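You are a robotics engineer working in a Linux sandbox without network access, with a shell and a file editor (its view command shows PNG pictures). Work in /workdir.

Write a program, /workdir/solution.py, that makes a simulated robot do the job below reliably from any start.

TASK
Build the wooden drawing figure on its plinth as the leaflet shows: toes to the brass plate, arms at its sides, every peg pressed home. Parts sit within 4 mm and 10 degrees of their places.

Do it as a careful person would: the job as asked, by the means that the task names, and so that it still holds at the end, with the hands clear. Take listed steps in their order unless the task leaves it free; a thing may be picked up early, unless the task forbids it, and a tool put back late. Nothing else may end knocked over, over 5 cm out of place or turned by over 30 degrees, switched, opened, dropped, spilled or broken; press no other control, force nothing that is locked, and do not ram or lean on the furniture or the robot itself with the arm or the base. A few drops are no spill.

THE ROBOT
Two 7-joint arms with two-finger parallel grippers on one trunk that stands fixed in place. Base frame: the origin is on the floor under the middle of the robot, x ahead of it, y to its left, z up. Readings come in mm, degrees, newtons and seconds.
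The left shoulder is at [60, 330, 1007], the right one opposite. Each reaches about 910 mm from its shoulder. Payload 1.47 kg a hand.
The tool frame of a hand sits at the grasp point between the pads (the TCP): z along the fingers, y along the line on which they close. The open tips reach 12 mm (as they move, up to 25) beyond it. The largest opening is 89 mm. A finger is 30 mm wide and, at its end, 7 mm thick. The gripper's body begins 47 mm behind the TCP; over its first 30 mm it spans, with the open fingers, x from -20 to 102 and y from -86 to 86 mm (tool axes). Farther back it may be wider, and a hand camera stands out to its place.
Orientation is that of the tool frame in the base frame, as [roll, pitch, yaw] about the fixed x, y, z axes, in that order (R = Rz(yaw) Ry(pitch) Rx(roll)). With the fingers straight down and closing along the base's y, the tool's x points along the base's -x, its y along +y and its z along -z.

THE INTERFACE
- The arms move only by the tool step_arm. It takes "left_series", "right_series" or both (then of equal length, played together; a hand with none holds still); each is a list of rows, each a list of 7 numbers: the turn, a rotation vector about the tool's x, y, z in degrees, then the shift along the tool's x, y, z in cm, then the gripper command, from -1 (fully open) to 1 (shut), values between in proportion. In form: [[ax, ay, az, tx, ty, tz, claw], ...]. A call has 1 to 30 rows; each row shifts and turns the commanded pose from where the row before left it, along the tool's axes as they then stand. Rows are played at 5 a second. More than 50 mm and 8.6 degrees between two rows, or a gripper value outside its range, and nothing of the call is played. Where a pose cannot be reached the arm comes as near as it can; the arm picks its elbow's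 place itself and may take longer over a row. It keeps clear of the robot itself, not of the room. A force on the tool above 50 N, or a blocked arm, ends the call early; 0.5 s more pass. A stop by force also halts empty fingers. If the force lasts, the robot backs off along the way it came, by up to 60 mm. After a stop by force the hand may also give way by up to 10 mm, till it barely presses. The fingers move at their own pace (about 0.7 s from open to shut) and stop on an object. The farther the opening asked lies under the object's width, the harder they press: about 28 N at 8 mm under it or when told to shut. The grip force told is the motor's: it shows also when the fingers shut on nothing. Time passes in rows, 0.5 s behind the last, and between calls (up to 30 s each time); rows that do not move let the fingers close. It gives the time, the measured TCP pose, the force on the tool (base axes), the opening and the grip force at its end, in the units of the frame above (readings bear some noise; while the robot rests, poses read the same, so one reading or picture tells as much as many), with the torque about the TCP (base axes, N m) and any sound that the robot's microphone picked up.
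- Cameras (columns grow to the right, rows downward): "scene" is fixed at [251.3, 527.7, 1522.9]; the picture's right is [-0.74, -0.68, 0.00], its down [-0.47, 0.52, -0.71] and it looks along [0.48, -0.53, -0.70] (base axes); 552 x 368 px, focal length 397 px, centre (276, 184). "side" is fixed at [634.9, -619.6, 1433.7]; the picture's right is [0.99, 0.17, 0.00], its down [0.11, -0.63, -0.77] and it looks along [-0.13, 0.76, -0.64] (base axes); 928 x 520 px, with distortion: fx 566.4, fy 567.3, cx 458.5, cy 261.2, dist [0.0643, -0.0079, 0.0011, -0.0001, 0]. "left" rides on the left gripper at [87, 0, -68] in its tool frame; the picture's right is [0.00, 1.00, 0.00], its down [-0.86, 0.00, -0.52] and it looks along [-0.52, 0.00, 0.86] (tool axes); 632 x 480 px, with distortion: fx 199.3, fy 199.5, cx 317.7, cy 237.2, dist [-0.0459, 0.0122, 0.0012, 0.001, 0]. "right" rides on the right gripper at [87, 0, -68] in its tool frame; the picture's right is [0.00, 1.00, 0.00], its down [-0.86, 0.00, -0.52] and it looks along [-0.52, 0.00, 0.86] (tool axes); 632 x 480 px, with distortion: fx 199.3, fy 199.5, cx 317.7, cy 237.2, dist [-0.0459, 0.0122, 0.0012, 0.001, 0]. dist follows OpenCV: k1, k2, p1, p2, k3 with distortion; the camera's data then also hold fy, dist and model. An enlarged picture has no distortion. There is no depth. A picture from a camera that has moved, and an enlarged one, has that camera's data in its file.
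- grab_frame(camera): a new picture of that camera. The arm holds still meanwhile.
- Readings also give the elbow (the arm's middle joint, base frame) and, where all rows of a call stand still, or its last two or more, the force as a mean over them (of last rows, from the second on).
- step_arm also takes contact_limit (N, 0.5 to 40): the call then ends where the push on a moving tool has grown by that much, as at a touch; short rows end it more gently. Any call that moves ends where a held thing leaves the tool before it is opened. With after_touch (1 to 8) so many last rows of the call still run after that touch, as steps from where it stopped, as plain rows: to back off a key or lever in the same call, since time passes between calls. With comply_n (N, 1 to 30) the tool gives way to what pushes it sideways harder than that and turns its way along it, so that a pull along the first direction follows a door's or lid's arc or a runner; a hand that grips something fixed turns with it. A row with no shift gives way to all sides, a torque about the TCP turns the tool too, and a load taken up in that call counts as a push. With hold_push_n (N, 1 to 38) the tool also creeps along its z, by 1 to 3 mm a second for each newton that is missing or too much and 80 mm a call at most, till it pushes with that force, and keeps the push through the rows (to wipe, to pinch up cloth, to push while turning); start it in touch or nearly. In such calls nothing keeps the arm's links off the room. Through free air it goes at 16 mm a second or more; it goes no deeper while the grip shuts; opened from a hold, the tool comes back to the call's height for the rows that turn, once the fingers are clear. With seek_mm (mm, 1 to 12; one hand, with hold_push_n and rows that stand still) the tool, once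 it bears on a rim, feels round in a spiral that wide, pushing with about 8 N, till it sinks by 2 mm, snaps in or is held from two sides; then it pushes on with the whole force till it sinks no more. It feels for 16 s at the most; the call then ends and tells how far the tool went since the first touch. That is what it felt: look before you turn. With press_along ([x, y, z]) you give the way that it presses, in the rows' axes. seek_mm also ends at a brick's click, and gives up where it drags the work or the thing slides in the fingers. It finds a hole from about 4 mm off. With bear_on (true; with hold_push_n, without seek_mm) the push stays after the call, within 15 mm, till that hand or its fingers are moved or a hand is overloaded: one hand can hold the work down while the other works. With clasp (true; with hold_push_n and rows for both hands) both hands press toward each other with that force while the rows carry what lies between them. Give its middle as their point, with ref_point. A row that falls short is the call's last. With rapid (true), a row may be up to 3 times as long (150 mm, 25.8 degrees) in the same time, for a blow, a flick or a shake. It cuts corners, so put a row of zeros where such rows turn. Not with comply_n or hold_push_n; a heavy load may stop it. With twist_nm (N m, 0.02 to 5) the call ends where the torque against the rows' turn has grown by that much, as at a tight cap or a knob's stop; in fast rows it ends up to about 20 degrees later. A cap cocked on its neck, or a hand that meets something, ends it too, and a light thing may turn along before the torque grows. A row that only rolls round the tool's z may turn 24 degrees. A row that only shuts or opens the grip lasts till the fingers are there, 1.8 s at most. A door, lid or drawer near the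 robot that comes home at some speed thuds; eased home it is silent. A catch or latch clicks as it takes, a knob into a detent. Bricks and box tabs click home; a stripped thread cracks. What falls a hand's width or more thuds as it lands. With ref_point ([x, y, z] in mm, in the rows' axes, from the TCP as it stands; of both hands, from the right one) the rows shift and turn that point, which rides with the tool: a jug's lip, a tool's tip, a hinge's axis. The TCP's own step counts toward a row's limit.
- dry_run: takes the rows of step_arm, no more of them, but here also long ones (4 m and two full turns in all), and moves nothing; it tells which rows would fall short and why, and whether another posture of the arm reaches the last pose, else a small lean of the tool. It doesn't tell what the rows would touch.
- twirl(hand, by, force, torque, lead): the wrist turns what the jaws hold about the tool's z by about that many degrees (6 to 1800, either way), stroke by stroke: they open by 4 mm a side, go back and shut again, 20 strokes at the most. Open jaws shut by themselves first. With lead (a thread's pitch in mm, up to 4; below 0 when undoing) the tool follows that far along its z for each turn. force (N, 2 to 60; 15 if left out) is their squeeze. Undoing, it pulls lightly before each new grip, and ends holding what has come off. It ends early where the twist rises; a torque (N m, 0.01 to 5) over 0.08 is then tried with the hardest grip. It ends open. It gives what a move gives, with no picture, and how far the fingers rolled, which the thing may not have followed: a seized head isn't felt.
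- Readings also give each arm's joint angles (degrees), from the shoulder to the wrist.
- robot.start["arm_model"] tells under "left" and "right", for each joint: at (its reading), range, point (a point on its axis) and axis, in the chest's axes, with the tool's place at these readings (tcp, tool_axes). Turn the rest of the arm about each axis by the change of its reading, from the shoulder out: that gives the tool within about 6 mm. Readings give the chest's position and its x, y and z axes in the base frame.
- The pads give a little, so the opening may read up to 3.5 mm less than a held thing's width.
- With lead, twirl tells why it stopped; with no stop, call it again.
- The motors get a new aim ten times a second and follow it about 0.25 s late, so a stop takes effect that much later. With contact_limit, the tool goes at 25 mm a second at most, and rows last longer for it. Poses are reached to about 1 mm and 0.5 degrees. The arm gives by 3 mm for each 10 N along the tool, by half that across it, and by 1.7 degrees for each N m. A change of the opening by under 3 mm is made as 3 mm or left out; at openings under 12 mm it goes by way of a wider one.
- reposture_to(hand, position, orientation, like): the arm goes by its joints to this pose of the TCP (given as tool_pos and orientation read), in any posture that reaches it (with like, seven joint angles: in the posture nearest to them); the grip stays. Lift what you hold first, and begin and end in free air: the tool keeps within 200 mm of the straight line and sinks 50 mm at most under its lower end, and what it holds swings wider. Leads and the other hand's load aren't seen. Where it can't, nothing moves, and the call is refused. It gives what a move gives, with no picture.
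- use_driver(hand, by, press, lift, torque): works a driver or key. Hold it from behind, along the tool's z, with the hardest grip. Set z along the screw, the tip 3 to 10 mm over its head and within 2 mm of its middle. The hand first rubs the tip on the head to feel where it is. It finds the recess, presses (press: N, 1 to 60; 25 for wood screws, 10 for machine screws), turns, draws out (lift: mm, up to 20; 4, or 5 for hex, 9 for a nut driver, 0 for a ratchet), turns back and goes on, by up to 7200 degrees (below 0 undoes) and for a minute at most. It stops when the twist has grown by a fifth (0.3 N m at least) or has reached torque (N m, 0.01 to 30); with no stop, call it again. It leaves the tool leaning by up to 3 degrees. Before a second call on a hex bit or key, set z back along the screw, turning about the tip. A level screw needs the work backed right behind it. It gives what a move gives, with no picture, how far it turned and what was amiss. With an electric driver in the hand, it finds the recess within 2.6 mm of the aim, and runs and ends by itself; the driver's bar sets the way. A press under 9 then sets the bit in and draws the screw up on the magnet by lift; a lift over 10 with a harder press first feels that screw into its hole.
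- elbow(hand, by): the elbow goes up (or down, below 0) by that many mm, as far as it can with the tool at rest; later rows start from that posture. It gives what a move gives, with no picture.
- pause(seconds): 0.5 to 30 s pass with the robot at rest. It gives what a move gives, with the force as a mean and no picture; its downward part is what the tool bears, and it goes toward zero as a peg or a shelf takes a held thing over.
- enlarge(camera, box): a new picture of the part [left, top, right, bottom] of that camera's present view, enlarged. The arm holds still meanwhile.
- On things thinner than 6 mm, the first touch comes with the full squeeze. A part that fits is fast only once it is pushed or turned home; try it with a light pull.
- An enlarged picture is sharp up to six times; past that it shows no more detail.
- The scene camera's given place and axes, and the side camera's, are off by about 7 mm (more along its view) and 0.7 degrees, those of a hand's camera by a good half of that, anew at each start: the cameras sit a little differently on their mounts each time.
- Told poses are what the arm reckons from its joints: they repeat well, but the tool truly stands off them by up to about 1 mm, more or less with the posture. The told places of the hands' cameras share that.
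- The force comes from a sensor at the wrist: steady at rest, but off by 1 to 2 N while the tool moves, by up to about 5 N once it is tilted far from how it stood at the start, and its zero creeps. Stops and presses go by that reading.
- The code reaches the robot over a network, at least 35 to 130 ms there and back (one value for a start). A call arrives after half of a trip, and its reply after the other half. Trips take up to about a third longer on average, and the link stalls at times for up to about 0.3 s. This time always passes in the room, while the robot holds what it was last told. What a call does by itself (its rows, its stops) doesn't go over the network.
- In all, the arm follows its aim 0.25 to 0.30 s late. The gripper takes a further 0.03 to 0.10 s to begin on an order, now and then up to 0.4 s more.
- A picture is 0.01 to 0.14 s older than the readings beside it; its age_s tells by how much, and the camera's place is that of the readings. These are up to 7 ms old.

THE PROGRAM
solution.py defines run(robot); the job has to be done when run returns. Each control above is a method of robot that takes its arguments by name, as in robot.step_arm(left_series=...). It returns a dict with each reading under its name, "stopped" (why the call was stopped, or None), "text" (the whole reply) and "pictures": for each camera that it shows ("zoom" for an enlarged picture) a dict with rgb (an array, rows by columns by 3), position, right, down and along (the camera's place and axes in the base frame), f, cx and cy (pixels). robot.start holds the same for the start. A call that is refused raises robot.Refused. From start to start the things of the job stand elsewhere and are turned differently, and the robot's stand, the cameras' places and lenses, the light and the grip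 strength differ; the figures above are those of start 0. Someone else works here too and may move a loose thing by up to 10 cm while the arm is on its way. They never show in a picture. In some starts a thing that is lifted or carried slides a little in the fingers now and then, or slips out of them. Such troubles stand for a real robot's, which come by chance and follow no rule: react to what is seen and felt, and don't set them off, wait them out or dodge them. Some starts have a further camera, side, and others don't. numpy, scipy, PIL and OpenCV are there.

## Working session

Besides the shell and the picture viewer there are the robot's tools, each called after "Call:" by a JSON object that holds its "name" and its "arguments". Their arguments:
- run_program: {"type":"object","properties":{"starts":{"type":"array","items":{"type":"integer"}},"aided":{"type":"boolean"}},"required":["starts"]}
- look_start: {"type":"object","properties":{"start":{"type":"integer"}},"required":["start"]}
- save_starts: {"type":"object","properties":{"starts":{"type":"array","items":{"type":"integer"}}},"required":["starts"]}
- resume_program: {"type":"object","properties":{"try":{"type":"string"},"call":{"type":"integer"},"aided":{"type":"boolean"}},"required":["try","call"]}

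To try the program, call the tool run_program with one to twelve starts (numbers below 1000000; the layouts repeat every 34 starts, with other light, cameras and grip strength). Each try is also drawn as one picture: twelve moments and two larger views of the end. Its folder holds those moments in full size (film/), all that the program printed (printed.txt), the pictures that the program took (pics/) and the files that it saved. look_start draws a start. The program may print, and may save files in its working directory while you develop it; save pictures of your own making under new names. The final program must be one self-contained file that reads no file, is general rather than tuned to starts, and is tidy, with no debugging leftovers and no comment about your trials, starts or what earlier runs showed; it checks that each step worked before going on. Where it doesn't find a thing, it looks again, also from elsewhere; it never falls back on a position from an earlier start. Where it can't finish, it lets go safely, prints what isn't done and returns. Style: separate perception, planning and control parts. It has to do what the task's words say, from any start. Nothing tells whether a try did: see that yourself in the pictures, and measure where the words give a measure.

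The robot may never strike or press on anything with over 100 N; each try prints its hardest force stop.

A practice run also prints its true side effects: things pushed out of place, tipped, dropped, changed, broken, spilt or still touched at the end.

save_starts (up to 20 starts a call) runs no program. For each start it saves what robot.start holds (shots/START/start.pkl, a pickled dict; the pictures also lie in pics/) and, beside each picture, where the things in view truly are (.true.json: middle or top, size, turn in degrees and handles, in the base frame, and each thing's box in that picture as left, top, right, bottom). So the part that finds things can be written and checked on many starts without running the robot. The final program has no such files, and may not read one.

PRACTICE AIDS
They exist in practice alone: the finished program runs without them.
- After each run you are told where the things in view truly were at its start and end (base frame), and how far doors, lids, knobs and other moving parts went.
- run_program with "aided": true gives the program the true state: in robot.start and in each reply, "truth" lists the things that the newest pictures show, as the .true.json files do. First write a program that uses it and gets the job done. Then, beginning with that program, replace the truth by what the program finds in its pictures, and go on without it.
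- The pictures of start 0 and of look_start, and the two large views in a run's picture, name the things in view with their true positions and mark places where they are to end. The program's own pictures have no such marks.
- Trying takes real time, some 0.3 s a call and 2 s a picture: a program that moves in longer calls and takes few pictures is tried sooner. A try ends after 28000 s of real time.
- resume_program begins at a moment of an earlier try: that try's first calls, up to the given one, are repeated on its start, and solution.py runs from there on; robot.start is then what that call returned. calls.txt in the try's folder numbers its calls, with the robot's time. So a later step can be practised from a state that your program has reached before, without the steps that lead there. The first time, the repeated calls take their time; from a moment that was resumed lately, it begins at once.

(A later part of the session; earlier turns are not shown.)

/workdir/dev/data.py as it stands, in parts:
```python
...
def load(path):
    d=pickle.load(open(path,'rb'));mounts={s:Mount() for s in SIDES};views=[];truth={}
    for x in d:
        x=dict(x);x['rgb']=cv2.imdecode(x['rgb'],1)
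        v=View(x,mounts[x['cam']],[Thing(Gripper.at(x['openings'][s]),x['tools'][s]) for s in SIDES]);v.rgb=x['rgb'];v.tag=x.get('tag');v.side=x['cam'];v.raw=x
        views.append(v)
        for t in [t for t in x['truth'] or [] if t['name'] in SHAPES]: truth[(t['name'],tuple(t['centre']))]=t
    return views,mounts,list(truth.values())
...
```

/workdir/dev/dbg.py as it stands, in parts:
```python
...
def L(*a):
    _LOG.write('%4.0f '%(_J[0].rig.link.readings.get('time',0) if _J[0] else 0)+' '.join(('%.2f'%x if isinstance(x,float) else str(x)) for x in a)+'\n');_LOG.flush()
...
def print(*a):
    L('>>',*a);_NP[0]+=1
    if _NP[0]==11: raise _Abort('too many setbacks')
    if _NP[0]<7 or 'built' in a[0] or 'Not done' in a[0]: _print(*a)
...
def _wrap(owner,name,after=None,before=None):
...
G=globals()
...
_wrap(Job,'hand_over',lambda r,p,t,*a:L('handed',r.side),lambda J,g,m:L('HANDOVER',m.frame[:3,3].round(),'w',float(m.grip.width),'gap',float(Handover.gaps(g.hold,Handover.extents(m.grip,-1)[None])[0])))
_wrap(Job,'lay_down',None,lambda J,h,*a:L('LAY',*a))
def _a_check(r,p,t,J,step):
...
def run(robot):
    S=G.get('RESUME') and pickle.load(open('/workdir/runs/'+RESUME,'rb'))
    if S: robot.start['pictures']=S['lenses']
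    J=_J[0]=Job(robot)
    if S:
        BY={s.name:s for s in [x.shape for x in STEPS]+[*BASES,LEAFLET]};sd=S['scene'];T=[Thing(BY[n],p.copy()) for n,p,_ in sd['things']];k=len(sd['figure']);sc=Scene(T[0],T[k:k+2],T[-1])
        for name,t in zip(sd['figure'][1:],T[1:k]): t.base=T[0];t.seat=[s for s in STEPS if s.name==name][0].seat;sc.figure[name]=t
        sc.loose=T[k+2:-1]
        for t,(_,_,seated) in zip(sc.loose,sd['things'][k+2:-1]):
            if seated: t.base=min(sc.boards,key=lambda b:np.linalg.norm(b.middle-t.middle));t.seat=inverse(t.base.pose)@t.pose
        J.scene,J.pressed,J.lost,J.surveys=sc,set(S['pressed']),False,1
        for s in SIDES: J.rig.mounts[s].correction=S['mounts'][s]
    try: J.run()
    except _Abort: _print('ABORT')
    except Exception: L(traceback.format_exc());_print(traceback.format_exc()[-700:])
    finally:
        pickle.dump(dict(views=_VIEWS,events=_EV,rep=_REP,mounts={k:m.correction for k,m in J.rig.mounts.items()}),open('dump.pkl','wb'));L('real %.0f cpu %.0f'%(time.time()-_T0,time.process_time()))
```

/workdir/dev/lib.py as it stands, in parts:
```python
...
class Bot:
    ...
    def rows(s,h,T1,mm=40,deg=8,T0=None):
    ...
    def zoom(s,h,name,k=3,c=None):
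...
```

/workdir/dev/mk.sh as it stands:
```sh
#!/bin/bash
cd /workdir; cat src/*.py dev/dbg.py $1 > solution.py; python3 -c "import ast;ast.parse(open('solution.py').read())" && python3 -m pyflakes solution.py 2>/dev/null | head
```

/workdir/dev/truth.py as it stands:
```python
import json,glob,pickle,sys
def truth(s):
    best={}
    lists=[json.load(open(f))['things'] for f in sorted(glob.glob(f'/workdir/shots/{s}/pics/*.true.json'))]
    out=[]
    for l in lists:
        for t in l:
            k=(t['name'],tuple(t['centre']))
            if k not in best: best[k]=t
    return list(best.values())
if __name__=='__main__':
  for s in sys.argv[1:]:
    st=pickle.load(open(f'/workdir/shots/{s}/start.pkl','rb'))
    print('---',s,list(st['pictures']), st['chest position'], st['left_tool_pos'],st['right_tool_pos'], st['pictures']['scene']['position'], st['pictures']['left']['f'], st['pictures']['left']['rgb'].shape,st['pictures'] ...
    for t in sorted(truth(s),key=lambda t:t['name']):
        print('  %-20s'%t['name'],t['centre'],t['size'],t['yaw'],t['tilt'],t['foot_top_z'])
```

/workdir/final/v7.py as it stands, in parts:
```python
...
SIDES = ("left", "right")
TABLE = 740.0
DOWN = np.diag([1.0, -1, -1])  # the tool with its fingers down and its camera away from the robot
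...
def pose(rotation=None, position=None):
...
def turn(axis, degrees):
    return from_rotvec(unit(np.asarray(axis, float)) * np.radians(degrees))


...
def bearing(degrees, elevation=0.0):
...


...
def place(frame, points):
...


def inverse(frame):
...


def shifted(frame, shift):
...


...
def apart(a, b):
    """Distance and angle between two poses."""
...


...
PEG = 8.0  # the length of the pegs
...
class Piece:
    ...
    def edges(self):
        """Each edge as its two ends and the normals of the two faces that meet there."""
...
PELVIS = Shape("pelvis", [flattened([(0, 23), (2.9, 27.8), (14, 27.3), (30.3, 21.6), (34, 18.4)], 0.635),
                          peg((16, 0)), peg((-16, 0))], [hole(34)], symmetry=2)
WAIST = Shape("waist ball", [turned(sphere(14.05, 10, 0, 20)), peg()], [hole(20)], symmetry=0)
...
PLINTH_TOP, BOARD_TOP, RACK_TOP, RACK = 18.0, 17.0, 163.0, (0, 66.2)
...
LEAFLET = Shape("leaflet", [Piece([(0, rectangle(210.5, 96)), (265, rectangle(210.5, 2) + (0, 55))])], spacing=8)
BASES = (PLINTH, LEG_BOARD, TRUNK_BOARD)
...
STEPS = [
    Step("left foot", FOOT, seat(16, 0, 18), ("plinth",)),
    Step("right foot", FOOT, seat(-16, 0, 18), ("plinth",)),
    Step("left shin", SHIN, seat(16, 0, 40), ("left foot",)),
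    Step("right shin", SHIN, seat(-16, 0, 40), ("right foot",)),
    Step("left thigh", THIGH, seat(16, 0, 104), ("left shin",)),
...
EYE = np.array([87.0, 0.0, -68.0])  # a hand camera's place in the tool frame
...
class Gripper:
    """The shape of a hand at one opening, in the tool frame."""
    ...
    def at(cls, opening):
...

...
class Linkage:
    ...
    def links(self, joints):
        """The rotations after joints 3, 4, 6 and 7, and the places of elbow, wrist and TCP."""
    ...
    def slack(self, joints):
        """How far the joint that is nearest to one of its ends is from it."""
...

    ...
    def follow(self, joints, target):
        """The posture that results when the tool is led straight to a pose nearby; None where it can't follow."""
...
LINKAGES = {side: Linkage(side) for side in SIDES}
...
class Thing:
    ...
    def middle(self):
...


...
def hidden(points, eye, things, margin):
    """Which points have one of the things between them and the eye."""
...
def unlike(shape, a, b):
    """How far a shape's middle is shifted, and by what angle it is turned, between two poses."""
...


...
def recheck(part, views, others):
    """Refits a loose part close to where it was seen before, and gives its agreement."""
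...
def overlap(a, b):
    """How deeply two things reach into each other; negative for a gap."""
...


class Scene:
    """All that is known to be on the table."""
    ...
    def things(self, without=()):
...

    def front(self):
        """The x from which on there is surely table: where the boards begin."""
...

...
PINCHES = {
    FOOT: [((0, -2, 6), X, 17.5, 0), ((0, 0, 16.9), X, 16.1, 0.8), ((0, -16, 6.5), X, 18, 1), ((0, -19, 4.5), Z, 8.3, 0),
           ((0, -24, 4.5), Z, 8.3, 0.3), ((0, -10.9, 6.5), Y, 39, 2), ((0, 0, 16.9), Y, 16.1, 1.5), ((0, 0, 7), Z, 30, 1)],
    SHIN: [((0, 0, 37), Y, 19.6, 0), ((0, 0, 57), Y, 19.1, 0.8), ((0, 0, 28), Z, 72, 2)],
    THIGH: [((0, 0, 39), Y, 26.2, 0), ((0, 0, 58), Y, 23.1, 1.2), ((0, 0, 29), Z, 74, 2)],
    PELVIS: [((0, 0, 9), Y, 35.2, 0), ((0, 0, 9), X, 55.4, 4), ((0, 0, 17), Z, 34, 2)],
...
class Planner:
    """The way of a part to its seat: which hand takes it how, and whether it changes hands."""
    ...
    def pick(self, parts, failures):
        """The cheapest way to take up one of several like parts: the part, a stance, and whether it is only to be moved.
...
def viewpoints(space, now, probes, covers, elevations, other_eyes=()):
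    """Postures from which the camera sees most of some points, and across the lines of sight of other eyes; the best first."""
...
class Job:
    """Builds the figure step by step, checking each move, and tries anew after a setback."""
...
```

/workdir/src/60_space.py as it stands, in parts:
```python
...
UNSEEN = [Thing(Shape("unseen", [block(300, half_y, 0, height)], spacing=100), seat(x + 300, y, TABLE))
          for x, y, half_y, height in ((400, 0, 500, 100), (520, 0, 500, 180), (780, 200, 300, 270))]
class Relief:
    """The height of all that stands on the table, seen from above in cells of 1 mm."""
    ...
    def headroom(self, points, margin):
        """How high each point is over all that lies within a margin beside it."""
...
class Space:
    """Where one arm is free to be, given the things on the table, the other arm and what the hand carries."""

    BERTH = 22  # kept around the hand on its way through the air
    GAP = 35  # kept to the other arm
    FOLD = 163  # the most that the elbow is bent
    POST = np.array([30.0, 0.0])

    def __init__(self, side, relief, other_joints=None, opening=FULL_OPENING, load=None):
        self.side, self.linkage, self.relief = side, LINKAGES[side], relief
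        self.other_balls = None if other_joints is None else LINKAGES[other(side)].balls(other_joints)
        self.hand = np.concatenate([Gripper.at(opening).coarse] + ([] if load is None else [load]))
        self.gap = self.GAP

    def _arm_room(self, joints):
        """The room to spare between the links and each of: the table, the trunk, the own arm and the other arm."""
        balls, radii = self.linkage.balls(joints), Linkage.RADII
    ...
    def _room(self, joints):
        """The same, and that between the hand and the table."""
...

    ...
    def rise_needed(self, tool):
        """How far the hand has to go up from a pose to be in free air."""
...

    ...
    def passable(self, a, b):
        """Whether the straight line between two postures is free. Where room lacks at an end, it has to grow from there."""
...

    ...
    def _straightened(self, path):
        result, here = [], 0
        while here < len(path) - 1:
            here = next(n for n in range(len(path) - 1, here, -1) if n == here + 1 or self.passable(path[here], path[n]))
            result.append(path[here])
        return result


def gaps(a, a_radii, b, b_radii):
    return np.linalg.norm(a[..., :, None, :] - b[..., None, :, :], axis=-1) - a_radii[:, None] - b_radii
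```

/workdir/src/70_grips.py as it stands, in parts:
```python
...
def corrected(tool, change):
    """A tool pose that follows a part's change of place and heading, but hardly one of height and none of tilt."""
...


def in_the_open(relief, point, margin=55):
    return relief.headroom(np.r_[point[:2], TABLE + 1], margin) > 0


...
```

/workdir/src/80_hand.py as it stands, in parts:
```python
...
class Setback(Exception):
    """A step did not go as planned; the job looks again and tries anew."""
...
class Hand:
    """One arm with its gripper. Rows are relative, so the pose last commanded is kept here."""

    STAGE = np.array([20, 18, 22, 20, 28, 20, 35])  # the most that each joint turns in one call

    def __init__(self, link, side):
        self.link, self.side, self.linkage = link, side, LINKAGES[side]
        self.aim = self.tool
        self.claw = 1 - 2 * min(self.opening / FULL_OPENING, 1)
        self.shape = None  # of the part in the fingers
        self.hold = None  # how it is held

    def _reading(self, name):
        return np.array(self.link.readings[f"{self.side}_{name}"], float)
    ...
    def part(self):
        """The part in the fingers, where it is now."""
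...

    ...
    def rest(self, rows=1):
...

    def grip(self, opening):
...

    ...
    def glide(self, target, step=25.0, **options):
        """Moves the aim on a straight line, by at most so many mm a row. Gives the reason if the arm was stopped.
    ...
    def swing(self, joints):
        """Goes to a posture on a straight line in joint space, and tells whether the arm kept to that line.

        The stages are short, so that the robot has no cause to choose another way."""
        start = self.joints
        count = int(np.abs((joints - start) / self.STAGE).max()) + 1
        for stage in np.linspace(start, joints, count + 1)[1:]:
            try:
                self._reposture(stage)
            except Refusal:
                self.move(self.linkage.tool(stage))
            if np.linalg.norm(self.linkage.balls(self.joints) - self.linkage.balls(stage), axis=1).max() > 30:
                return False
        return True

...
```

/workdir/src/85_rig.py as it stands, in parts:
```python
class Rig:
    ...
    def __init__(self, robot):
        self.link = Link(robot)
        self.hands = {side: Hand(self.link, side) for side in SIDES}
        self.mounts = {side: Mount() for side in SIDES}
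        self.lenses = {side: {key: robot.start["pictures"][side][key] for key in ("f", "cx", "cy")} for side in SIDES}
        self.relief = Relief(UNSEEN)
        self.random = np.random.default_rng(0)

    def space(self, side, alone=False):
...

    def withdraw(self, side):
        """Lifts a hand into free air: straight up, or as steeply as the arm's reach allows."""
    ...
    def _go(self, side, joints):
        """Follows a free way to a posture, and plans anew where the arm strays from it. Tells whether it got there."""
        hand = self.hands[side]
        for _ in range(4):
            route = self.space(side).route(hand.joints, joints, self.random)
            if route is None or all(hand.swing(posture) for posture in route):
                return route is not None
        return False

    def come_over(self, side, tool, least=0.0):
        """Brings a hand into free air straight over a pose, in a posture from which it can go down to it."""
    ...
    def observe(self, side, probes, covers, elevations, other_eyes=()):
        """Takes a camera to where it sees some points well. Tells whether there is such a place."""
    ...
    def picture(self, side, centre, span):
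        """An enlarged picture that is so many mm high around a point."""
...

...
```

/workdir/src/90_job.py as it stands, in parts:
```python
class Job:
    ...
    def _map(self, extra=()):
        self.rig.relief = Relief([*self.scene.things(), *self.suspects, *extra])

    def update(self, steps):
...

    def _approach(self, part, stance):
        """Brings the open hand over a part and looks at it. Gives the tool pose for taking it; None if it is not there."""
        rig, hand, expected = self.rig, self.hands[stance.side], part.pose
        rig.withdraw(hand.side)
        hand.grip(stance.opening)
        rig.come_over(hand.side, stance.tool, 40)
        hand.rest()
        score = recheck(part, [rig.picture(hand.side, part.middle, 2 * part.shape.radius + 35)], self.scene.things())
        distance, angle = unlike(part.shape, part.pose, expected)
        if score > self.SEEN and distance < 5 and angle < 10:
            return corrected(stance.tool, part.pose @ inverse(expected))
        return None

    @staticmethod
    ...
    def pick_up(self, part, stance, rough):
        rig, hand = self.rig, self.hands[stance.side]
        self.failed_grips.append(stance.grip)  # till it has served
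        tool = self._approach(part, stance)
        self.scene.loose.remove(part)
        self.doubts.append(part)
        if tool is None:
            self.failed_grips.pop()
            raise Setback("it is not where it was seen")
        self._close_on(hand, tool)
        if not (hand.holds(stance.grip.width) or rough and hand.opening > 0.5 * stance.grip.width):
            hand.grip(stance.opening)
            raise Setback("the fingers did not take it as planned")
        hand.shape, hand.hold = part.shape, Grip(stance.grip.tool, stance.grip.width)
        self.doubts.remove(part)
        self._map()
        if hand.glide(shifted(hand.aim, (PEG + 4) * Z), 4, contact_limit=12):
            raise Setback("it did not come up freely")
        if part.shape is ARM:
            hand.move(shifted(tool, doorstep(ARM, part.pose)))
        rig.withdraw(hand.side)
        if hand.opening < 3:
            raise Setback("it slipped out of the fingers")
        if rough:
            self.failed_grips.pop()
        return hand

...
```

```bash
cd /workdir && cp -r src dev/src_v7 && python - <<'E'
import re
def sub(f,a,b):
    s=open(f).read();assert s.count(a)==1,(f,a,s.count(a));open(f,'w').write(s.replace(a,b))
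# A: second look
sub('src/90_job.py','''    def _approach(self, part, stance):
        """Brings the open hand over a part and looks at it. Gives the tool pose for taking it; None if it is not there."""
        rig, hand, expected = self.rig, self.hands[stance.side], part.pose
        rig.withdraw(hand.side)
        hand.grip(stance.opening)
        rig.come_over(hand.side, stance.tool, 40)
        hand.rest()
        score = recheck(part, [rig.picture(hand.side, part.middle, 2 * part.shape.radius + 35)], self.scene.things())
        distance, angle = unlike(part.shape, part.pose, expected)
        if score > self.SEEN and distance < 5 and angle < 10:
            return corrected(stance.tool, part.pose @ inverse(expected))
        return None
''','''    def _still_there(self, side, part):
        """Whether a camera shows a part about where it was seen before. If so, its pose is brought up to date."""
        expected, view = part.pose, self.rig.picture(side, part.middle, 2 * part.shape.radius + 35)
        score = recheck(part, [view], self.scene.things())
        distance, angle = unlike(part.shape, part.pose, expected)
        if score > self.SEEN and distance < 5 and angle < 10:
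            return True
        part.pose = expected
        return False

    def _approach(self, part, stance):
        """Brings the open hand over a part and looks at it; from elsewhere too, as that view may be barred.

        Gives the tool pose for taking the part; None if it is not there."""
        rig, hand, expected = self.rig, self.hands[stance.side], part.pose
        rig.withdraw(hand.side)
        hand.grip(stance.opening)
        rig.come_over(hand.side, stance.tool, 40)
        hand.rest()
        if not self._still_there(hand.side, part):
            probes, covers = place(part.pose, part.shape.skin[::40]), self.scene.things([part])
            if not (rig.observe(hand.side, probes, covers, (40, 55, 70), [hand.eye]) and self._still_there(hand.side, part)):
                return None
            rig.come_over(hand.side, stance.tool, 40)
        return corrected(stance.tool, part.pose @ inverse(expected))
''')
# B: way out
sub('src/90_job.py','''        if hand.glide(shifted(hand.aim, (PEG + 4) * Z), 4, contact_limit=12):
            raise Setback("it did not come up freely")
''','''        aside = way_out(part, Thing(Gripper.at(hand.opening), hand.tool), self.scene.things()) if part.base is None else None
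        if aside is not None and hand.glide(shifted(hand.aim, aside), 3, contact_limit=6):
            raise Setback("it did not come out freely")
        if hand.glide(shifted(hand.aim, (PEG + 4) * Z), 4, contact_limit=12):
            raise Setback("it did not come up freely")
''')
sub('src/70_grips.py','''def in_the_open(relief''','''def way_out(part, gripper, others):
    """The shortest shift through free room that draws a held part from under what overhangs it; None if none is called for."""
    relief, skin = Relief(others), place(part.pose, part.shape.skin[::3])
    if relief.headroom(skin + PLINTH_TOP * Z, 0).min() > -3:
        return None
    points = np.vstack([skin, place(gripper.pose, gripper.shape.points)])

    def depths(shift):
        return np.array([hull.depth(place(inverse(thing.pose), points + shift)).max()
                         for thing in others for hull in thing.shape.hulls])

    touching = np.maximum(depths(0 * Z), 0) + 0.3
    for length, azimuth in itertools.product(range(4, 61, 4), range(0, 360, 15)):
        shift = length * bearing(azimuth) + 3 * Z
        if (relief.headroom(points + shift + PLINTH_TOP * Z, 4).min() > 0
                and all((depths(share * shift) < touching).all() for share in np.linspace(0.1, 1, 7))):
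            return shift
    return None


def in_the_open(relief''')
# C: gentle carrying
sub('src/60_space.py','''            result.append(path[here])
        return result
''','''            result.append(path[here])
        return result

    def _exposure(self, path, front):
        """A cost for carrying a part along some postures: for the length of the way, its height and the table's edges."""
        joints = np.concatenate([np.linspace(a, b, 6) for a, b in zip(path, path[1:])])
        places = self.linkage.links(joints)[6]
        depth = places[:, 0] - front
        danger = (places[:, 2] - TABLE) / 100 + np.abs(depth - np.clip(depth, *self.STRIP)) / 40
        way = np.linalg.norm(np.diff(places, axis=0), axis=1) + np.abs(np.diff(joints, axis=0)).max(1)
        return way @ (danger[1:] + danger[:-1])

    def sheltered(self, start, route, front):
        """A route drawn taut and in over the table, so that a part that slips neither falls far nor goes over the edge."""
        path = [start]
        for posture in route:
            path += list(np.linspace(path[-1], posture, int(np.abs(posture - path[-1]).max() / 18) + 2)[1:])
        for _, n in itertools.product(range(5), range(1, len(path) - 1)):
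            before, tool, after = (self.linkage.tool(posture) for posture in path[n - 1:n + 2])
            taut = (before + after)[:3, 3] / 2 - tool[:3, 3]
            inward = (front + np.clip(tool[0, 3] - front, *self.STRIP) - tool[0, 3]) * X
            for shift in (taut + inward / 2, taut, inward / 4):
                target = shifted(tool, shift)
                node = self.linkage.follow(path[n], shifted(target, self.rise_needed(target) * Z))
                if (node is not None and self.linkage.slack(node) >= 10 and self._room(node).min() >= 0
                        and self._exposure([path[n - 1], node, path[n + 1]], front) < self._exposure(path[n - 1:n + 2], front)
                        and self.passable(path[n - 1], node) and self.passable(node, path[n + 1])):
                    path[n] = node
                    break
        return path[1:]
''')
sub('src/60_space.py','''    POST = np.array([30.0, 0.0])
''','''    POST = np.array([30.0, 0.0])
    STRIP = (90, 170)  # how far behind the boards' front the table's middle lies
''')
sub('src/80_hand.py','''        The stages are short, so that the robot has no cause to choose another way."""
        start = self.joints
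        count = int(np.abs((joints - start) / self.STAGE).max()) + 1
''','''        The stages are short, so that the robot has no cause to choose another way; with a part, so that it goes gently."""
        start = self.joints
        strides = 0 if self.shape is None else apart(self.tool, self.linkage.tool(joints))[0] / self.STRIDE
        count = int(max(np.abs((joints - start) / self.STAGE).max(), strides)) + 1
''')
sub('src/80_hand.py','''# the most that each joint turns in one call
''','''# the most that each joint turns in one call
    STRIDE = 40  # the most that a part is carried in one call
''')
sub('src/85_rig.py','''            route = self.space(side).route(hand.joints, joints, self.random)
''','''            space = self.space(side)
            route = space.route(hand.joints, joints, self.random)
            if route is not None and hand.shape is not None:
                route = space.sheltered(hand.joints, route, self.front)
''')
sub('src/85_rig.py','''        self.relief = Relief(UNSEEN)
''','''        self.relief = Relief(UNSEEN)
        self.front = None  # the x from which on there is surely table
''')
sub('src/90_job.py','''        self.rig.relief = Relief([*self.scene.things(), *self.suspects, *extra])
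''','''        self.rig.relief, self.rig.front = Relief([*self.scene.things(), *self.suspects, *extra]), self.scene.front()
''')
E
cat > dev/carry2.py <<'E'
import glob,os,pickle,time,sys
import numpy as np
for _f in sorted(glob.glob('/workdir/src/*.py')): exec(compile(open(_f).read(),_f,'exec'))
np.set_printoptions(precision=2,suppress=True,linewidth=200)
BY={s.name:s for s in [x.shape for x in STEPS]+[*BASES,LEAFLET]}
def build():
    out=[]
    for d in sorted(glob.glob('/workdir/runs/0[4-7]*')):
        if not os.path.exists(d+'/dump.pkl') or int(os.path.basename(d)[:3])<46: continue
        D=pickle.load(open(d+'/dump.pkl','rb'));rep=D.get('rep',[]);helds=[e for e in D['events'] if e[0]=='held'];cur=[]
        for r in rep+[None]:
            if r is not None and r[5] and r[-1] is not None and (not cur or (r[1]==cur[-1][1] and r[0]-cur[-1][0]<4 and np.abs(r[2]-cur[-1][-1]).max()<3)): cur.append(r);continue
            if cur and helds:
                T=LINKAGES[cur[0][1]].tool(cur[0][2]);h=min(helds,key=lambda e:sum(apart(e[4],T)))
                if sum(apart(h[4],T))<8: out.append(dict(run=os.path.basename(d),t=cur[0][0],side=cur[0][1],name=h[1],hold=inverse(h[4])@h[3],scene=h[6],other=cur[0][4],path=np.array([cur[0][2]]+[c[-1] for c in cur])))
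            cur=[r] if r is not None and r[5] and r[-1] is not None else []
    pickle.dump(out,open('/workdir/dev/carries.pkl','wb'));return out
C=build() if 'build' in sys.argv else pickle.load(open('/workdir/dev/carries.pkl','rb'))
print(len(C));rows=[];rng=np.random.default_rng(0)
def stats(sp,path,front):
    q=np.concatenate([np.linspace(a,b,8) for a,b in zip(path,path[1:])]);p=sp.linkage.links(q)[6];w=np.r_[0,np.linalg.norm(np.diff(p,axis=0),axis=1)]+1e-6
    h=p[:,2]-740;d=np.minimum(p[:,0]-front+60,front+330-p[:,0]);risk=np.minimum(1,.5*np.exp(-d/(30+.3*h))*(h/200))
    calls=sum(int(max(np.abs((b-a)/Hand.STAGE).max(),apart(sp.linkage.tool(a),sp.linkage.tool(b))[0]/Hand.STRIDE))+1 for a,b in zip(path,path[1:]))
    return [w.sum(),(w@h)/w.sum(),h.max(),(p[:,0]-front).min(),(p[:,0]-front).max(),(w@risk)/w.sum(),(w@risk)/100,calls,sp._room(q)[:,-1].min(),sp._room(q)[:,:-1].min(),sp.linkage.slack(q).min()]
for c in C[::int(sys.argv[1])]:
    T=[Thing(BY[n],p.copy()) for n,p,_ in c['scene']['things']];front=np.mean([t.middle[0] for t in T if 'board' in t.shape.name])-85
    sp=Space(c['side'],Relief(T),c['other'],25,place(c['hold'],BY[c['name']].skin[::12]));a,b=c['path'][0],c['path'][-1]
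    r=sp.route(a,b,rng)
    if r is None: print('no route',c['run'],c['t']);continue
    t=time.process_time();r2=sp.sheltered(a,r,front);t=time.process_time()-t
    rows.append([stats(sp,[a,*r],front)+[0],stats(sp,[a,*r2],front)+[t]])
R=np.array(rows);print('len meanh maxh minx maxx meanrisk sumrisk calls below armroom slack cpu')
for k in (0,1): print('mean',R[:,k].mean(0));print(' p5 ',np.percentile(R[:,k],5,0));print(' p95',np.percentile(R[:,k],95,0))
print('worse room',((R[:,1,8]<np.minimum(R[:,0,8],0)-3.5)|(R[:,1,9]<np.minimum(R[:,0,9],0)-3.5)).sum())
E
time python dev/carry2.py 3 build
```

```text
345
len meanh maxh minx maxx meanrisk sumrisk calls below armroom slack cpu
mean [448.68 213.11 273.5   13.68 121.26   0.18   0.99  11.76   9.23  85.65  47.3    0.  ]
 p5  [143.33 108.97 127.36 -75.16  61.27   0.03   0.04   4.     5.28  12.19  30.49   0.  ]
 p95 [781.93 344.38 446.71 111.77 189.27   0.44   3.57  20.    15.94 161.09  68.78   0.  ]
mean [308.08 188.06 232.45  45.83 118.82   0.1    0.37  11.87   4.84  93.91  50.16   0.17]
 p5  [127.46 106.78 124.74 -26.05  87.24   0.03   0.04   6.    -0.89  16.3   32.13   0.05]
 p95 [540.66 313.04 383.44 121.74 167.48   0.28   1.34  19.    11.95 165.44  70.55   0.34]
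worse room 2
real	0m36.883s
user	0m35.955s
sys	0m0.954s
```

```bash
cd /workdir && python - <<'E'
def sub(f,a,b):
    s=open(f).read();assert s.count(a)==1,(f,a,s.count(a));open(f,'w').write(s.replace(a,b))
sub('src/60_space.py','''shifted(target, self.rise_needed(target) * Z))
''','''shifted(target, self.rise_needed(shifted(target, -10 * Z)) * Z))
''')
E
python dev/carry2.py 2; cat > dev/wo.py <<'E'
import glob,os,pickle,time,sys
import numpy as np
for _f in sorted(glob.glob('/workdir/src/*.py')): exec(compile(open(_f).read(),_f,'exec'))
np.set_printoptions(precision=1,suppress=True,linewidth=200)
BY={s.name:s for s in [x.shape for x in STEPS]+[*BASES,LEAFLET]}
n=k=0
for d in sorted(glob.glob('/workdir/runs/0[3-7]*')):
    if not os.path.exists(d+'/dump.pkl') or int(os.path.basename(d)[:3])<38: continue
    for e in pickle.load(open(d+'/dump.pkl','rb'))['events']:
        if e[0]!='plan': continue
        T=[Thing(BY[a],p.copy()) for a,p,_ in e[2]['things']];F=len(e[2]['figure'])
        for t,(a,p,seated) in list(zip(T,e[2]['things']))[F+2:-1]:
            if a==e[1] and not seated:
                others=[o for o in T if o is not t];n+=1
                h=Relief(others).headroom(place(t.pose,t.shape.skin[::3])+PLINTH_TOP*Z,0).min()
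                if h<=-3:
                    k+=1;near=sorted(others,key=lambda o:-overlap(t,o))[:2]
                    print(os.path.basename(d),a,t.middle,'%.0f'%h,[(o.shape.name,round(float(overlap(t,o)),1)) for o in near],way_out(t,Thing(Gripper.at(30),pose(DOWN,(0,0,2000))),others))
print(n,k)
E
time python dev/wo.py | tail -30
```

```text
345
len meanh maxh minx maxx meanrisk sumrisk calls below armroom slack cpu
mean [450.77 213.79 274.18  13.89 120.87   0.18   0.99  11.75  10.34  82.31  47.96   0.  ]
 p5  [141.45 113.09 124.12 -84.9   56.23   0.03   0.04   4.     3.09   9.4   27.05   0.  ]
 p95 [851.29 347.82 465.69  98.09 203.17   0.43   3.68  20.4   17.49 159.72  74.05   0.  ]
mean [313.66 189.14 234.6   47.78 116.79   0.1    0.38  11.88   8.01  90.36  50.53   0.16]
 p5  [133.67 112.34 122.89 -21.01  69.49   0.03   0.03   6.     0.05  14.36  32.08   0.03]
 p95 [560.5  317.83 370.51 117.55 164.88   0.24   1.27  20.    14.7  162.91  74.6    0.33]
worse room 3
038_start5 chest [ 646.3 -159.4  770.9] -121 [('trunk board', 0.4), ('arm', -7.2)] [-2.8 -2.8  3. ]
625 1
real	0m56.179s
user	0m51.911s
sys	0m4.177s
```

```bash
cd /workdir && awk '$2>915 && $2<962' runs/089_start6018/calls.txt | awk '{printf "%s:%s:%s ", $1,$2,substr($4,1,4)}'; echo; cat runs/089_start6018/pics/000_left.json | tr -d ' \n' | cut -c1-400; echo
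python - <<'E'
s=open('/workdir/dev/dbg.py').read()
if 'PRESSED' not in s:
    s=s.replace("    J=_J[0]=Job(robot)\n","""    if G.get('PRESSED'):
        import json
        robot.start['pictures']={k:json.load(open('/workdir/runs/%s/pics/000_%s.json'%(FROM,k))) for k in SIDES}
    J=_J[0]=Job(robot)
    if G.get('PRESSED'): J.pressed|={x.name for x in STEPS[:PRESSED]}
""")
    s=s.replace("_wrap(Job,'lay_down'","_wrap(G,'way_out',lambda r,*a:r is not None and L('WAY OUT',r))\n_wrap(Job,'lay_down'")
    s=s.replace("def _abort_dummy","")
    open('/workdir/dev/dbg.py','w').write(s)
E
grep -n "def build" -A3 dev/dbg.py; cat dev/lg.sh; cat dev/summ.py | cut -c1-200 | head -30
```

```text
685:915.9:repo 686:916.7:step 687:916.9:enla 688:918.4:repo 689:919.8:repo 690:921.3:repo 691:922.8:repo 692:924.2:repo 693:925.7:repo 694:926.6:step 695:926.7:enla 696:928.8:repo 697:929.9:repo 698:931.1:repo 699:932.3:repo 700:933.1:step 701:933.3:enla 702:934.8:repo 703:936.2:repo 704:937.6:repo 705:939.1:repo 706:940.0:step 707:940.1:enla 708:958.5:repo 709:960.1:repo 710:961.7:repo 
{"position":[261.3,179.4,1195.1],"right":[0.0012,1.0,-0.0005],"down":[0.8563,-0.0007,0.5165],"along":[0.5165,-0.001,-0.8563],"f":199.3,"cx":317.7,"cy":237.2,"fy":199.5,"dist":[-0.0459,0.0122,0.0012,0.001,0],"model":"radial","age_s":0.085}

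#!/bin/bash
cut -c1-${2:-150} /workdir/runs/$1*/log.txt | grep -v " held \|placing\|creep.*\] $\|recheck\|shut\|snap $\|pressed home\|STATE\| figure \|  match\|posture off\| press .*\* \| check .* dz -\?0" | uniq -f1
import sys,pickle
sys.path.insert(0,'/workdir/dev')
from truth import truth
for s in range(34):
    st=pickle.load(open(f'/workdir/shots/{s}/start.pkl','rb'))
    T=truth(s)
    print('---',s,'side' in st['pictures'], len(T), st['pictures']['scene']['position'], end=' ')
    for t in T:
        if t['name'] in('figure plinth','trunk board','leg board'): print(t['name'][:6],t['centre'][:2],t['yaw'],end=' ')
    print()
    for t in sorted(T,key=lambda t:t['name']):
        if t['name'] in('figure plinth','trunk board','leg board'): continue
        if t['tilt']!=0 or t['foot_top_z'][0] not in (749,767,757) : print('       %-20s'%t['name'],t['centre'],t['yaw'],t['tilt'],t['foot_top_z'])
```

```bash
cd /workdir && awk '$2>860 && $2<900' runs/089_start6018/calls.txt | awk '{printf "%s:%s:%s ", $1,$2,substr($4,1,4)}'; echo; python - <<'E'
import glob,re,json,numpy as np
calls=[l.split() for l in open('runs/089_start6018/calls.txt') if l[0].isdigit()]
en=[c for c in calls if c[3]=='enlarge']
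fs=sorted(glob.glob('runs/089_start6018/pics/*zoom.png'),key=lambda f:int(re.findall(r'(\d+)_\w+\.png',f)[0]))
for c,f in zip(en,fs):
    if 820<float(c[1])<920:
        j=json.load(open(f[:-3]+'json'));print(c[0],c[1],f.split('/')[-1],np.round(j['position']),np.round(j['along'],2))
E
```

```text
644:860.1:step 645:861.4:repo 646:863.3:repo 647:864.5:repo 648:866.4:repo 649:867.6:repo 650:868.7:repo 651:870.4:repo 652:872.6:repo 653:874.1:repo 654:875.5:repo 655:876.4:step 656:876.5:enla 657:878.0:repo 658:879.5:repo 659:880.9:repo 660:882.6:repo 661:884.2:repo 662:885.7:repo 663:886.5:step 664:886.7:enla 665:888.0:repo 666:890.0:repo 667:891.2:repo 668:892.4:repo 669:893.3:step 670:893.4:enla 671:895.4:repo 672:897.6:repo 673:899.1:repo 
634 839.1 688_zoom.png [626. -32. 971.] [ 0.02 -0.87 -0.48]
656 876.5 711_zoom.png [ 393.   92. 1077.] [ 0.32  0.15 -0.94]
664 886.7 719_zoom.png [ 688.   70. 1060.] [-0.2   0.31 -0.93]
670 893.4 726_zoom.png [ 637.  340. 1064.] [-0.37 -0.23 -0.9 ]
677 903.0 733_zoom.png [ 424.  440. 1049.] [ 0.29 -0.41 -0.86]
687 916.9 743_zoom.png [ 383.  -51. 1081.] [ 0.33 -0.21 -0.92]
```

```bash
cd /workdir && awk '$2>835 && $2<862' runs/089_start6018/calls.txt | awk '{printf "%s:%s:%s ", $1,$2,substr($4,1,4)}'; echo; printf "PRESSED=6;FROM='089_start6018'\n" > dev/r6018.py; dev/mk.sh dev/r6018.py
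```

```text
630:835.7:repo 631:837.0:repo 632:838.1:repo 633:839.0:step 634:839.1:enla 635:840.2:step 636:847.0:step 637:848.9:step 638:851.4:step 639:852.4:step 640:854.1:step 641:856.0:step 642:857.0:step 643:858.2:step 644:860.1:step 645:861.4:repo 
```

Call:
{"name": "resume_program", "arguments": {"try": "089_start6018", "call": 645, "aided": false}}

```text
start 6018: the program ran to its end; ended at 998 s after 97 calls; force stops 0; side effects: none; picture: runs/091_start6018/film.png
truly, at the start (base frame, mm): figure plinth middle [665.0, 15.0, 749.0], turned -86.0 degrees; wooden pelvis middle [628.0, -139.0, 770.0], turned -90.0 degrees; wooden arm middle [694.0, -149.0, 840.0], turned 90.0 degrees; wooden arm middle [695.0, -208.0, 840.0], turned -90.0 degrees; wooden foot middle [556.0, 220.0, 764.0], turned -90.0 degrees; wooden shin middle [518.0, 261.0, 749.0], turned 146.0 degrees; wooden thigh middle [670.0, 220.0, 786.0], turned -90.0 degrees; wooden foot middle [553.0, 82.0, 749.0], turned 21.0 degrees; wooden shin middle [670.0, 140.0, 785.0], turned -90.0 degrees; wooden thigh middle [679.0, 283.0, 752.0], turned 53.0 degrees; waist ball middle [601.0, -33.0, 751.0], turned 106.0 degrees; wooden chest piece middle [629.0, -224.0, 784.0], turned -90.0 degrees; wooden neck middle [571.0, -179.0, 760.0], turned -90.0 degrees; wooden head middle [571.0, -234.0, 771.0], turned -90.0 degrees
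truly, at the end (base frame, mm): figure plinth middle [665.0, 15.0, 749.0], turned -86.0 degrees; wooden pelvis middle [668.0, -129.0, 774.0], turned -91.0 degrees; wooden arm middle [696.0, -149.0, 840.0], turned 91.0 degrees; wooden arm middle [695.0, -208.0, 840.0], turned -90.0 degrees; wooden foot middle [655.0, -2.0, 765.0], turned -87.0 degrees; wooden shin middle [664.0, 31.0, 808.0], turned 141.0 degrees; wooden thigh middle [666.0, -1.0, 873.0], turned -115.0 degrees; wooden foot middle [653.0, 30.0, 765.0], turned -88.0 degrees; wooden shin middle [666.0, -1.0, 808.0], turned -101.0 degrees; wooden thigh middle [664.0, 31.0, 874.0], turned 156.0 degrees; waist ball middle [601.0, -33.0, 751.0], turned 106.0 degrees; wooden chest piece middle [629.0, -224.0, 784.0], turned -90.0 degrees; wooden neck middle [570.0, -179.0, 760.0], turned -90.0 degrees; wooden head middle [571.0, -234.0, 771.0], turned -90.0 degrees; trunk board middle [628.0, -179.0, 821.0], turned -90.0 degrees; leg board middle [615.0, 180.0, 748.0], turned -90.0 degrees
Traceback (most recent call last):
  File "solution.py", line 2967, in run
    try: J.run()
         ~~~~~^^
  File "solution.py", line 2381, in run
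    if not self.build([step for step in STEPS if step.shape is shape]):
           ~~~~~~~~~~^^^^^^^^^^^^^^^^^^^^^^^^^^^^^^^^^^^^^^^^^^^^^^^^^
  File "solution.py", line 2391, in build
    self.advance(max((step for step in steps if step.name not in self.pressed), key=self._urgency))
                 ~~~^^^^^^^^^^^^^^^^^^^^^^^^^^^^^^^^^^^^^^^^^^^^^^^^^^^^^^^^^^^^^^^^^^^^^^^^^^^^^^
ValueError: max() iterable argument is empty
```

```bash
cd /workdir && cp final/v7.py solution.py; dev/lg.sh 091 170 | head -70
```

```text
 998 surveyed cpu 24 missing [] plinth [665.2  13.8] -85.8 leaflet [840. 150.] -90
 998 Traceback (most recent call last):
  File "solution.py", line 2967, in run
    try: J.run()
         ~~~~~^^
  File "solution.py", line 2381, in run
    if not self.build([step for step in STEPS if step.shape is shape]):
           ~~~~~~~~~~^^^^^^^^^^^^^^^^^^^^^^^^^^^^^^^^^^^^^^^^^^^^^^^^^
  File "solution.py", line 2391, in build
    self.advance(max((step for step in steps if step.name not in self.pressed), key=self._urgency))
                 ~~~^^^^^^^^^^^^^^^^^^^^^^^^^^^^^^^^^^^^^^^^^^^^^^^^^^^^^^^^^^^^^^^^^^^^^^^^^^^^^^
ValueError: max() iterable argument is empty

 998 real 479 cpu 26
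```

```bash
cd /workdir && cat > dev/r6018.py <<'E'
PRESSED=6;FROM='089_start6018'
_b=Job.build
def _bb(J,steps):
    if J.pressed.issuperset(s.name for s in steps): return True
    return _b(J,steps) and steps[0].shape is not G.get('UNTIL')
Job.build=_bb
UNTIL=WAIST
E
dev/mk.sh dev/r6018.py
```

```text
(no output)
```

Call:
{"name": "resume_program", "arguments": {"try": "089_start6018", "call": 645, "aided": false}}

```text
start 6018: the program ran to its end; ended at 1268 s after 308 calls; force stops 0; side effects: none; picture: runs/092_start6018/film.png
truly, at the start (base frame, mm): figure plinth middle [665.0, 15.0, 749.0], turned -86.0 degrees; wooden pelvis middle [628.0, -139.0, 770.0], turned -90.0 degrees; wooden arm middle [694.0, -149.0, 840.0], turned 90.0 degrees; wooden arm middle [695.0, -208.0, 840.0], turned -90.0 degrees; wooden foot middle [556.0, 220.0, 764.0], turned -90.0 degrees; wooden shin middle [518.0, 261.0, 749.0], turned 146.0 degrees; wooden thigh middle [670.0, 220.0, 786.0], turned -90.0 degrees; wooden foot middle [553.0, 82.0, 749.0], turned 21.0 degrees; wooden shin middle [670.0, 140.0, 785.0], turned -90.0 degrees; wooden thigh middle [679.0, 283.0, 752.0], turned 53.0 degrees; waist ball middle [601.0, -33.0, 751.0], turned 106.0 degrees; wooden chest piece middle [629.0, -224.0, 784.0], turned -90.0 degrees; wooden neck middle [571.0, -179.0, 760.0], turned -90.0 degrees; wooden head middle [571.0, -234.0, 771.0], turned -90.0 degrees
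truly, at the end (base frame, mm): figure plinth middle [665.0, 15.0, 749.0], turned -86.0 degrees; wooden pelvis middle [665.0, 14.0, 924.0], turned 94.0 degrees; wooden arm middle [695.0, -149.0, 840.0], turned 91.0 degrees; wooden arm middle [695.0, -208.0, 840.0], turned -90.0 degrees; wooden foot middle [655.0, -2.0, 765.0], turned -87.0 degrees; wooden shin middle [664.0, 31.0, 808.0], turned 141.0 degrees; wooden thigh middle [666.0, -1.0, 873.0], turned -115.0 degrees; wooden foot middle [653.0, 30.0, 765.0], turned -88.0 degrees; wooden shin middle [666.0, -1.0, 808.0], turned -101.0 degrees; wooden thigh middle [664.0, 31.0, 874.0], turned 156.0 degrees; waist ball middle [665.0, 13.0, 951.0], turned -12.0 degrees; wooden chest piece middle [629.0, -224.0, 784.0], turned -90.0 degrees; wooden neck middle [570.0, -179.0, 760.0], turned -90.0 degrees; wooden head middle [571.0, -234.0, 771.0], turned -90.0 degrees
Not done. chest: not pressed into its place; neck: not pressed into its place; left arm: not pressed into its place; right arm: not pressed into its place; head: not pressed into its place.
```

```bash
cd /workdir && cp final/v7.py solution.py; cut -c1-170 runs/092*/log.txt | grep -v "STATE\|  match\| figure " | head -70
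```

```text
 993 surveyed cpu 23 missing [] plinth [665.1  13.8] -85.8 leaflet [840. 150.] -90
 993 PLAN pelvis lean 99 [ 668. -130.  774.] right HANDOVER cost 6.39 w 55.40 open 71.40 tilt 66 cpu 3
1006 recheck pelvis 0.82 [ 0.4  0.  -0.2] [-0.9  0.   0. ] v 14
1017 creep right [ 0.1 -0.2 -0.4] F [-0.3  0.1 -0.3] 
1019 shut right 54.70
1019 WAY OUT [-8.5  8.5  3. ]
1025 held pelvis 0.78 [0.1 0.7 0.2] [-0.5 -0.  -0.8] v [15] cpu 0
1025 placing None
1025 HANDOVER [589.  47. 871.] w 35.20 gap 6.02
1058 held pelvis 0.76 [ 1.2 -0.1  0.5] [0.9 0.  0.4] v [16, 17] cpu 0
1060 held pelvis 0.71 [-0.2  0.   0.2] [ 0.2 -0.2  0.5] v [18, 19] cpu 0
1063 creep left [-0.1 -0.1  0.1] F [0.  0.3 0.3] 
1064 shut left 35.40
1067 held pelvis 0.83 [-0.1 -0.5  0.2] [0.2 0.2 0.2] v [20] cpu 0
1067 handed left
1067 placing ('left', 1.4, array([ 0. , -0.3, -1. ]))
1087 creep left [-0.7 -0.3 -0.3] F [0.1 0.  0. ] 
1101 held pelvis 0.79 [-1.   0.8  0.3] [-0.2 -1.1 -0.8] v [21, 22, 23] cpu 0
1104 creep left [ 0.2 -0.4  0.2] F [0.  0.  0.1] 
1107 creep left [-0.1  0.3 -0.1] F [-0.2  0.   0.2] 
1117 press 20 3.2:0 3.1:2 2.9:6 2.5:10 2.4:13 2.4:17 1.4:21 -3.3:20 -2.8:1 lat 0.9 off [-0.6 -0.5]
1117 held pelvis 0.79 [-0.4  0.4 -0.6] [-0.4  1.   0.2] v [24, 25] cpu 0
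1120 seated pelvis 0.85 [0.1 0.  1.4] [ 2.  -0.2 -0.4] v [26, 27]
1120 check pelvis dz 1.4 yaw 0.0 v 27 0.81 cam [-0.1  0.1 -0.1]
1123 shut left 0.00
1144 creep left [ 0.6 -0.   0.3] F [0.  0.2 0.1] 
1158 press 33 4.0:0 3.5:2 3.4:6 3.4:10 3.3:14 3.2:18 3.4:22 3.3:25 3.3:30 3.3:33 3.4:1 lat 0.6 off [-0.5 -0.1]
1159 seated pelvis 0.83 [-0.   0.1 -0.1] [ 0.1 -0.   0.1] v [29]
1159 check pelvis dz -0.1 yaw 0.0 v 29 0.83 cam [-0.4 -0.1  0.3]
1159 DONE pelvis
1159 PLAN waist ball lean 54 [601. -34. 752.] right direct cost 2.71 w 28.10 open 44.10 tilt 9 cpu 3
1181 recheck waist ball 0.86 [-0.  -0.5  0.1] [0.3 0.5 0.4] v 30
1190 creep right [-0.6  0.8 -0.1] F [ 0.   0.  -0.2] 
1192 shut right 27.50
1195 held waist ball 0.82 [-0.5  0.1 -0.1] [-0.1 -0.8 -0.1] v [31] cpu 0
1195 placing ('right', 1.2, array([ 0.6,  0.4, -0.7]))
1208 creep right [-0.  -0.3 -0.7] F [ 0.1 -0.4 -0.2] 
1234 held waist ball 0.79 [-1.   0.1  1. ] [0.  1.  0.3] v [32, 33, 34] cpu 0
1236 creep right [-0.4  0.2  0.2] F [ 0.2 -0.3  0. ] 
1239 creep right [ 0.1  0.1 -0.9] F [0.3 0.5 0. ] 
1244    ! step_arm heard: snap 
1246 press 16 3.3:2 3.2:6 3.0:10 2.8:14 1.7:16* 2.2:2 lat 0.5 off [-0.2  0.1]
1248 seated waist ball 0.76 [ 0.1 -0.3  0.2] [ 1.7 -0.9 -0. ] v [35, 36]
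1248 check waist ball dz 0.2 yaw 0.0 v 36 0.67 cam [ 0.4 -0.2 -0.7]
1248 DONE waist ball
1268 >> Not done. chest: not pressed into its place; neck: not pressed into its place; left arm: not pressed into its place; right arm: not pressed into its place; head: 
1268 real 256 cpu 40
```

```bash
cd /workdir && cat > dev/wo2.py <<'E'
import glob,os,pickle,time,sys
import numpy as np
for _f in sorted(glob.glob('/workdir/src/*.py')): exec(compile(open(_f).read(),_f,'exec'))
np.set_printoptions(precision=1,suppress=True,linewidth=200)
BY={s.name:s for s in [x.shape for x in STEPS]+[*BASES,LEAFLET]}
def scene_of(sd):
    T=[Thing(BY[n],p.copy()) for n,p,_ in sd['things']];k=len(sd['figure']);sc=Scene(T[0],T[k:k+2],T[-1])
    for name,t in zip(sd['figure'][1:],T[1:k]): t.base=T[0];t.seat=[s for s in STEPS if s.name==name][0].seat;sc.figure[name]=t
    sc.loose=T[k+2:-1]
    for t,(_,_,seated) in zip(sc.loose,sd['things'][k+2:-1]):
        if seated: t.base=min(sc.boards,key=lambda b:np.linalg.norm(b.middle-t.middle));t.seat=inverse(t.base.pose)@t.pose
    return sc
if __name__=='__main__':
    sd=[e for e in pickle.load(open('/workdir/runs/092_start6018/dump.pkl','rb'))['events'] if e[0]=='plan'][0][2]
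    sc=scene_of(sd);p=[t for t in sc.loose if t.shape is PELVIS][0];p.pose=pose(turn(Z,-63)@turn(X,180),(676,-145,791))
    print([(o.shape.name,round(float(overlap(p,o)),1)) for o in sc.things([p]) if overlap(p,o)>-5])
    step=STEPS[6];part,s,mv=Planner(sc,step).pick([p],[])
    print(s.side,mv,s.grip.width,s.tool[:3,2],s.tool[:3,1],s.cost+s.grip.cost)
    others=sc.things([p]);g=Thing(Gripper.at(s.grip.width),s.tool);t=time.time()
    print('way',way_out(p,g,others),time.time()-t)
    eye=place(shifted(s.tool,max(40,Space(s.side,Relief(sc.things())).rise_needed(s.tool))*Z),EYE);probes=place(p.pose,p.shape.skin[::40])
    print('hidden from the approach',hidden(probes,eye,others,0).mean(),len(probes))
    sp=Space(s.side,Relief(sc.things()));q=sp.posture(s.tool,None,150)[0]
    for j in itertools.islice(viewpoints(sp,q,probes,others,(40,55,70),[eye]),3): e=place(LINKAGES[s.side].tool(j),EYE);print(e,hidden(probes,e,others,0).mean())
    print({sh.name:len(sh.skin[::40]) for sh in PINCHES})
E
python dev/wo2.py
```

```text
[('trunk board', -0.3), ('arm', 2.9)]
right True 45.87618517925485 [ 0.3 -0.1 -0.9] [-0.3 -1.   0. ] 6.658847433077366
way None 2.0793581008911133
hidden from the approach 1.0 34
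[ 553.7 -188.4  886.1] 0.0
[576.3 -60.2 886.1] 0.029411764705882353
[ 576.3 -227.6  886.1] 0.0
{'foot': 15, 'shin': 22, 'thigh': 30, 'pelvis': 34, 'waist ball': 13, 'chest': 42, 'neck': 6, 'head': 17, 'arm': 42}
```

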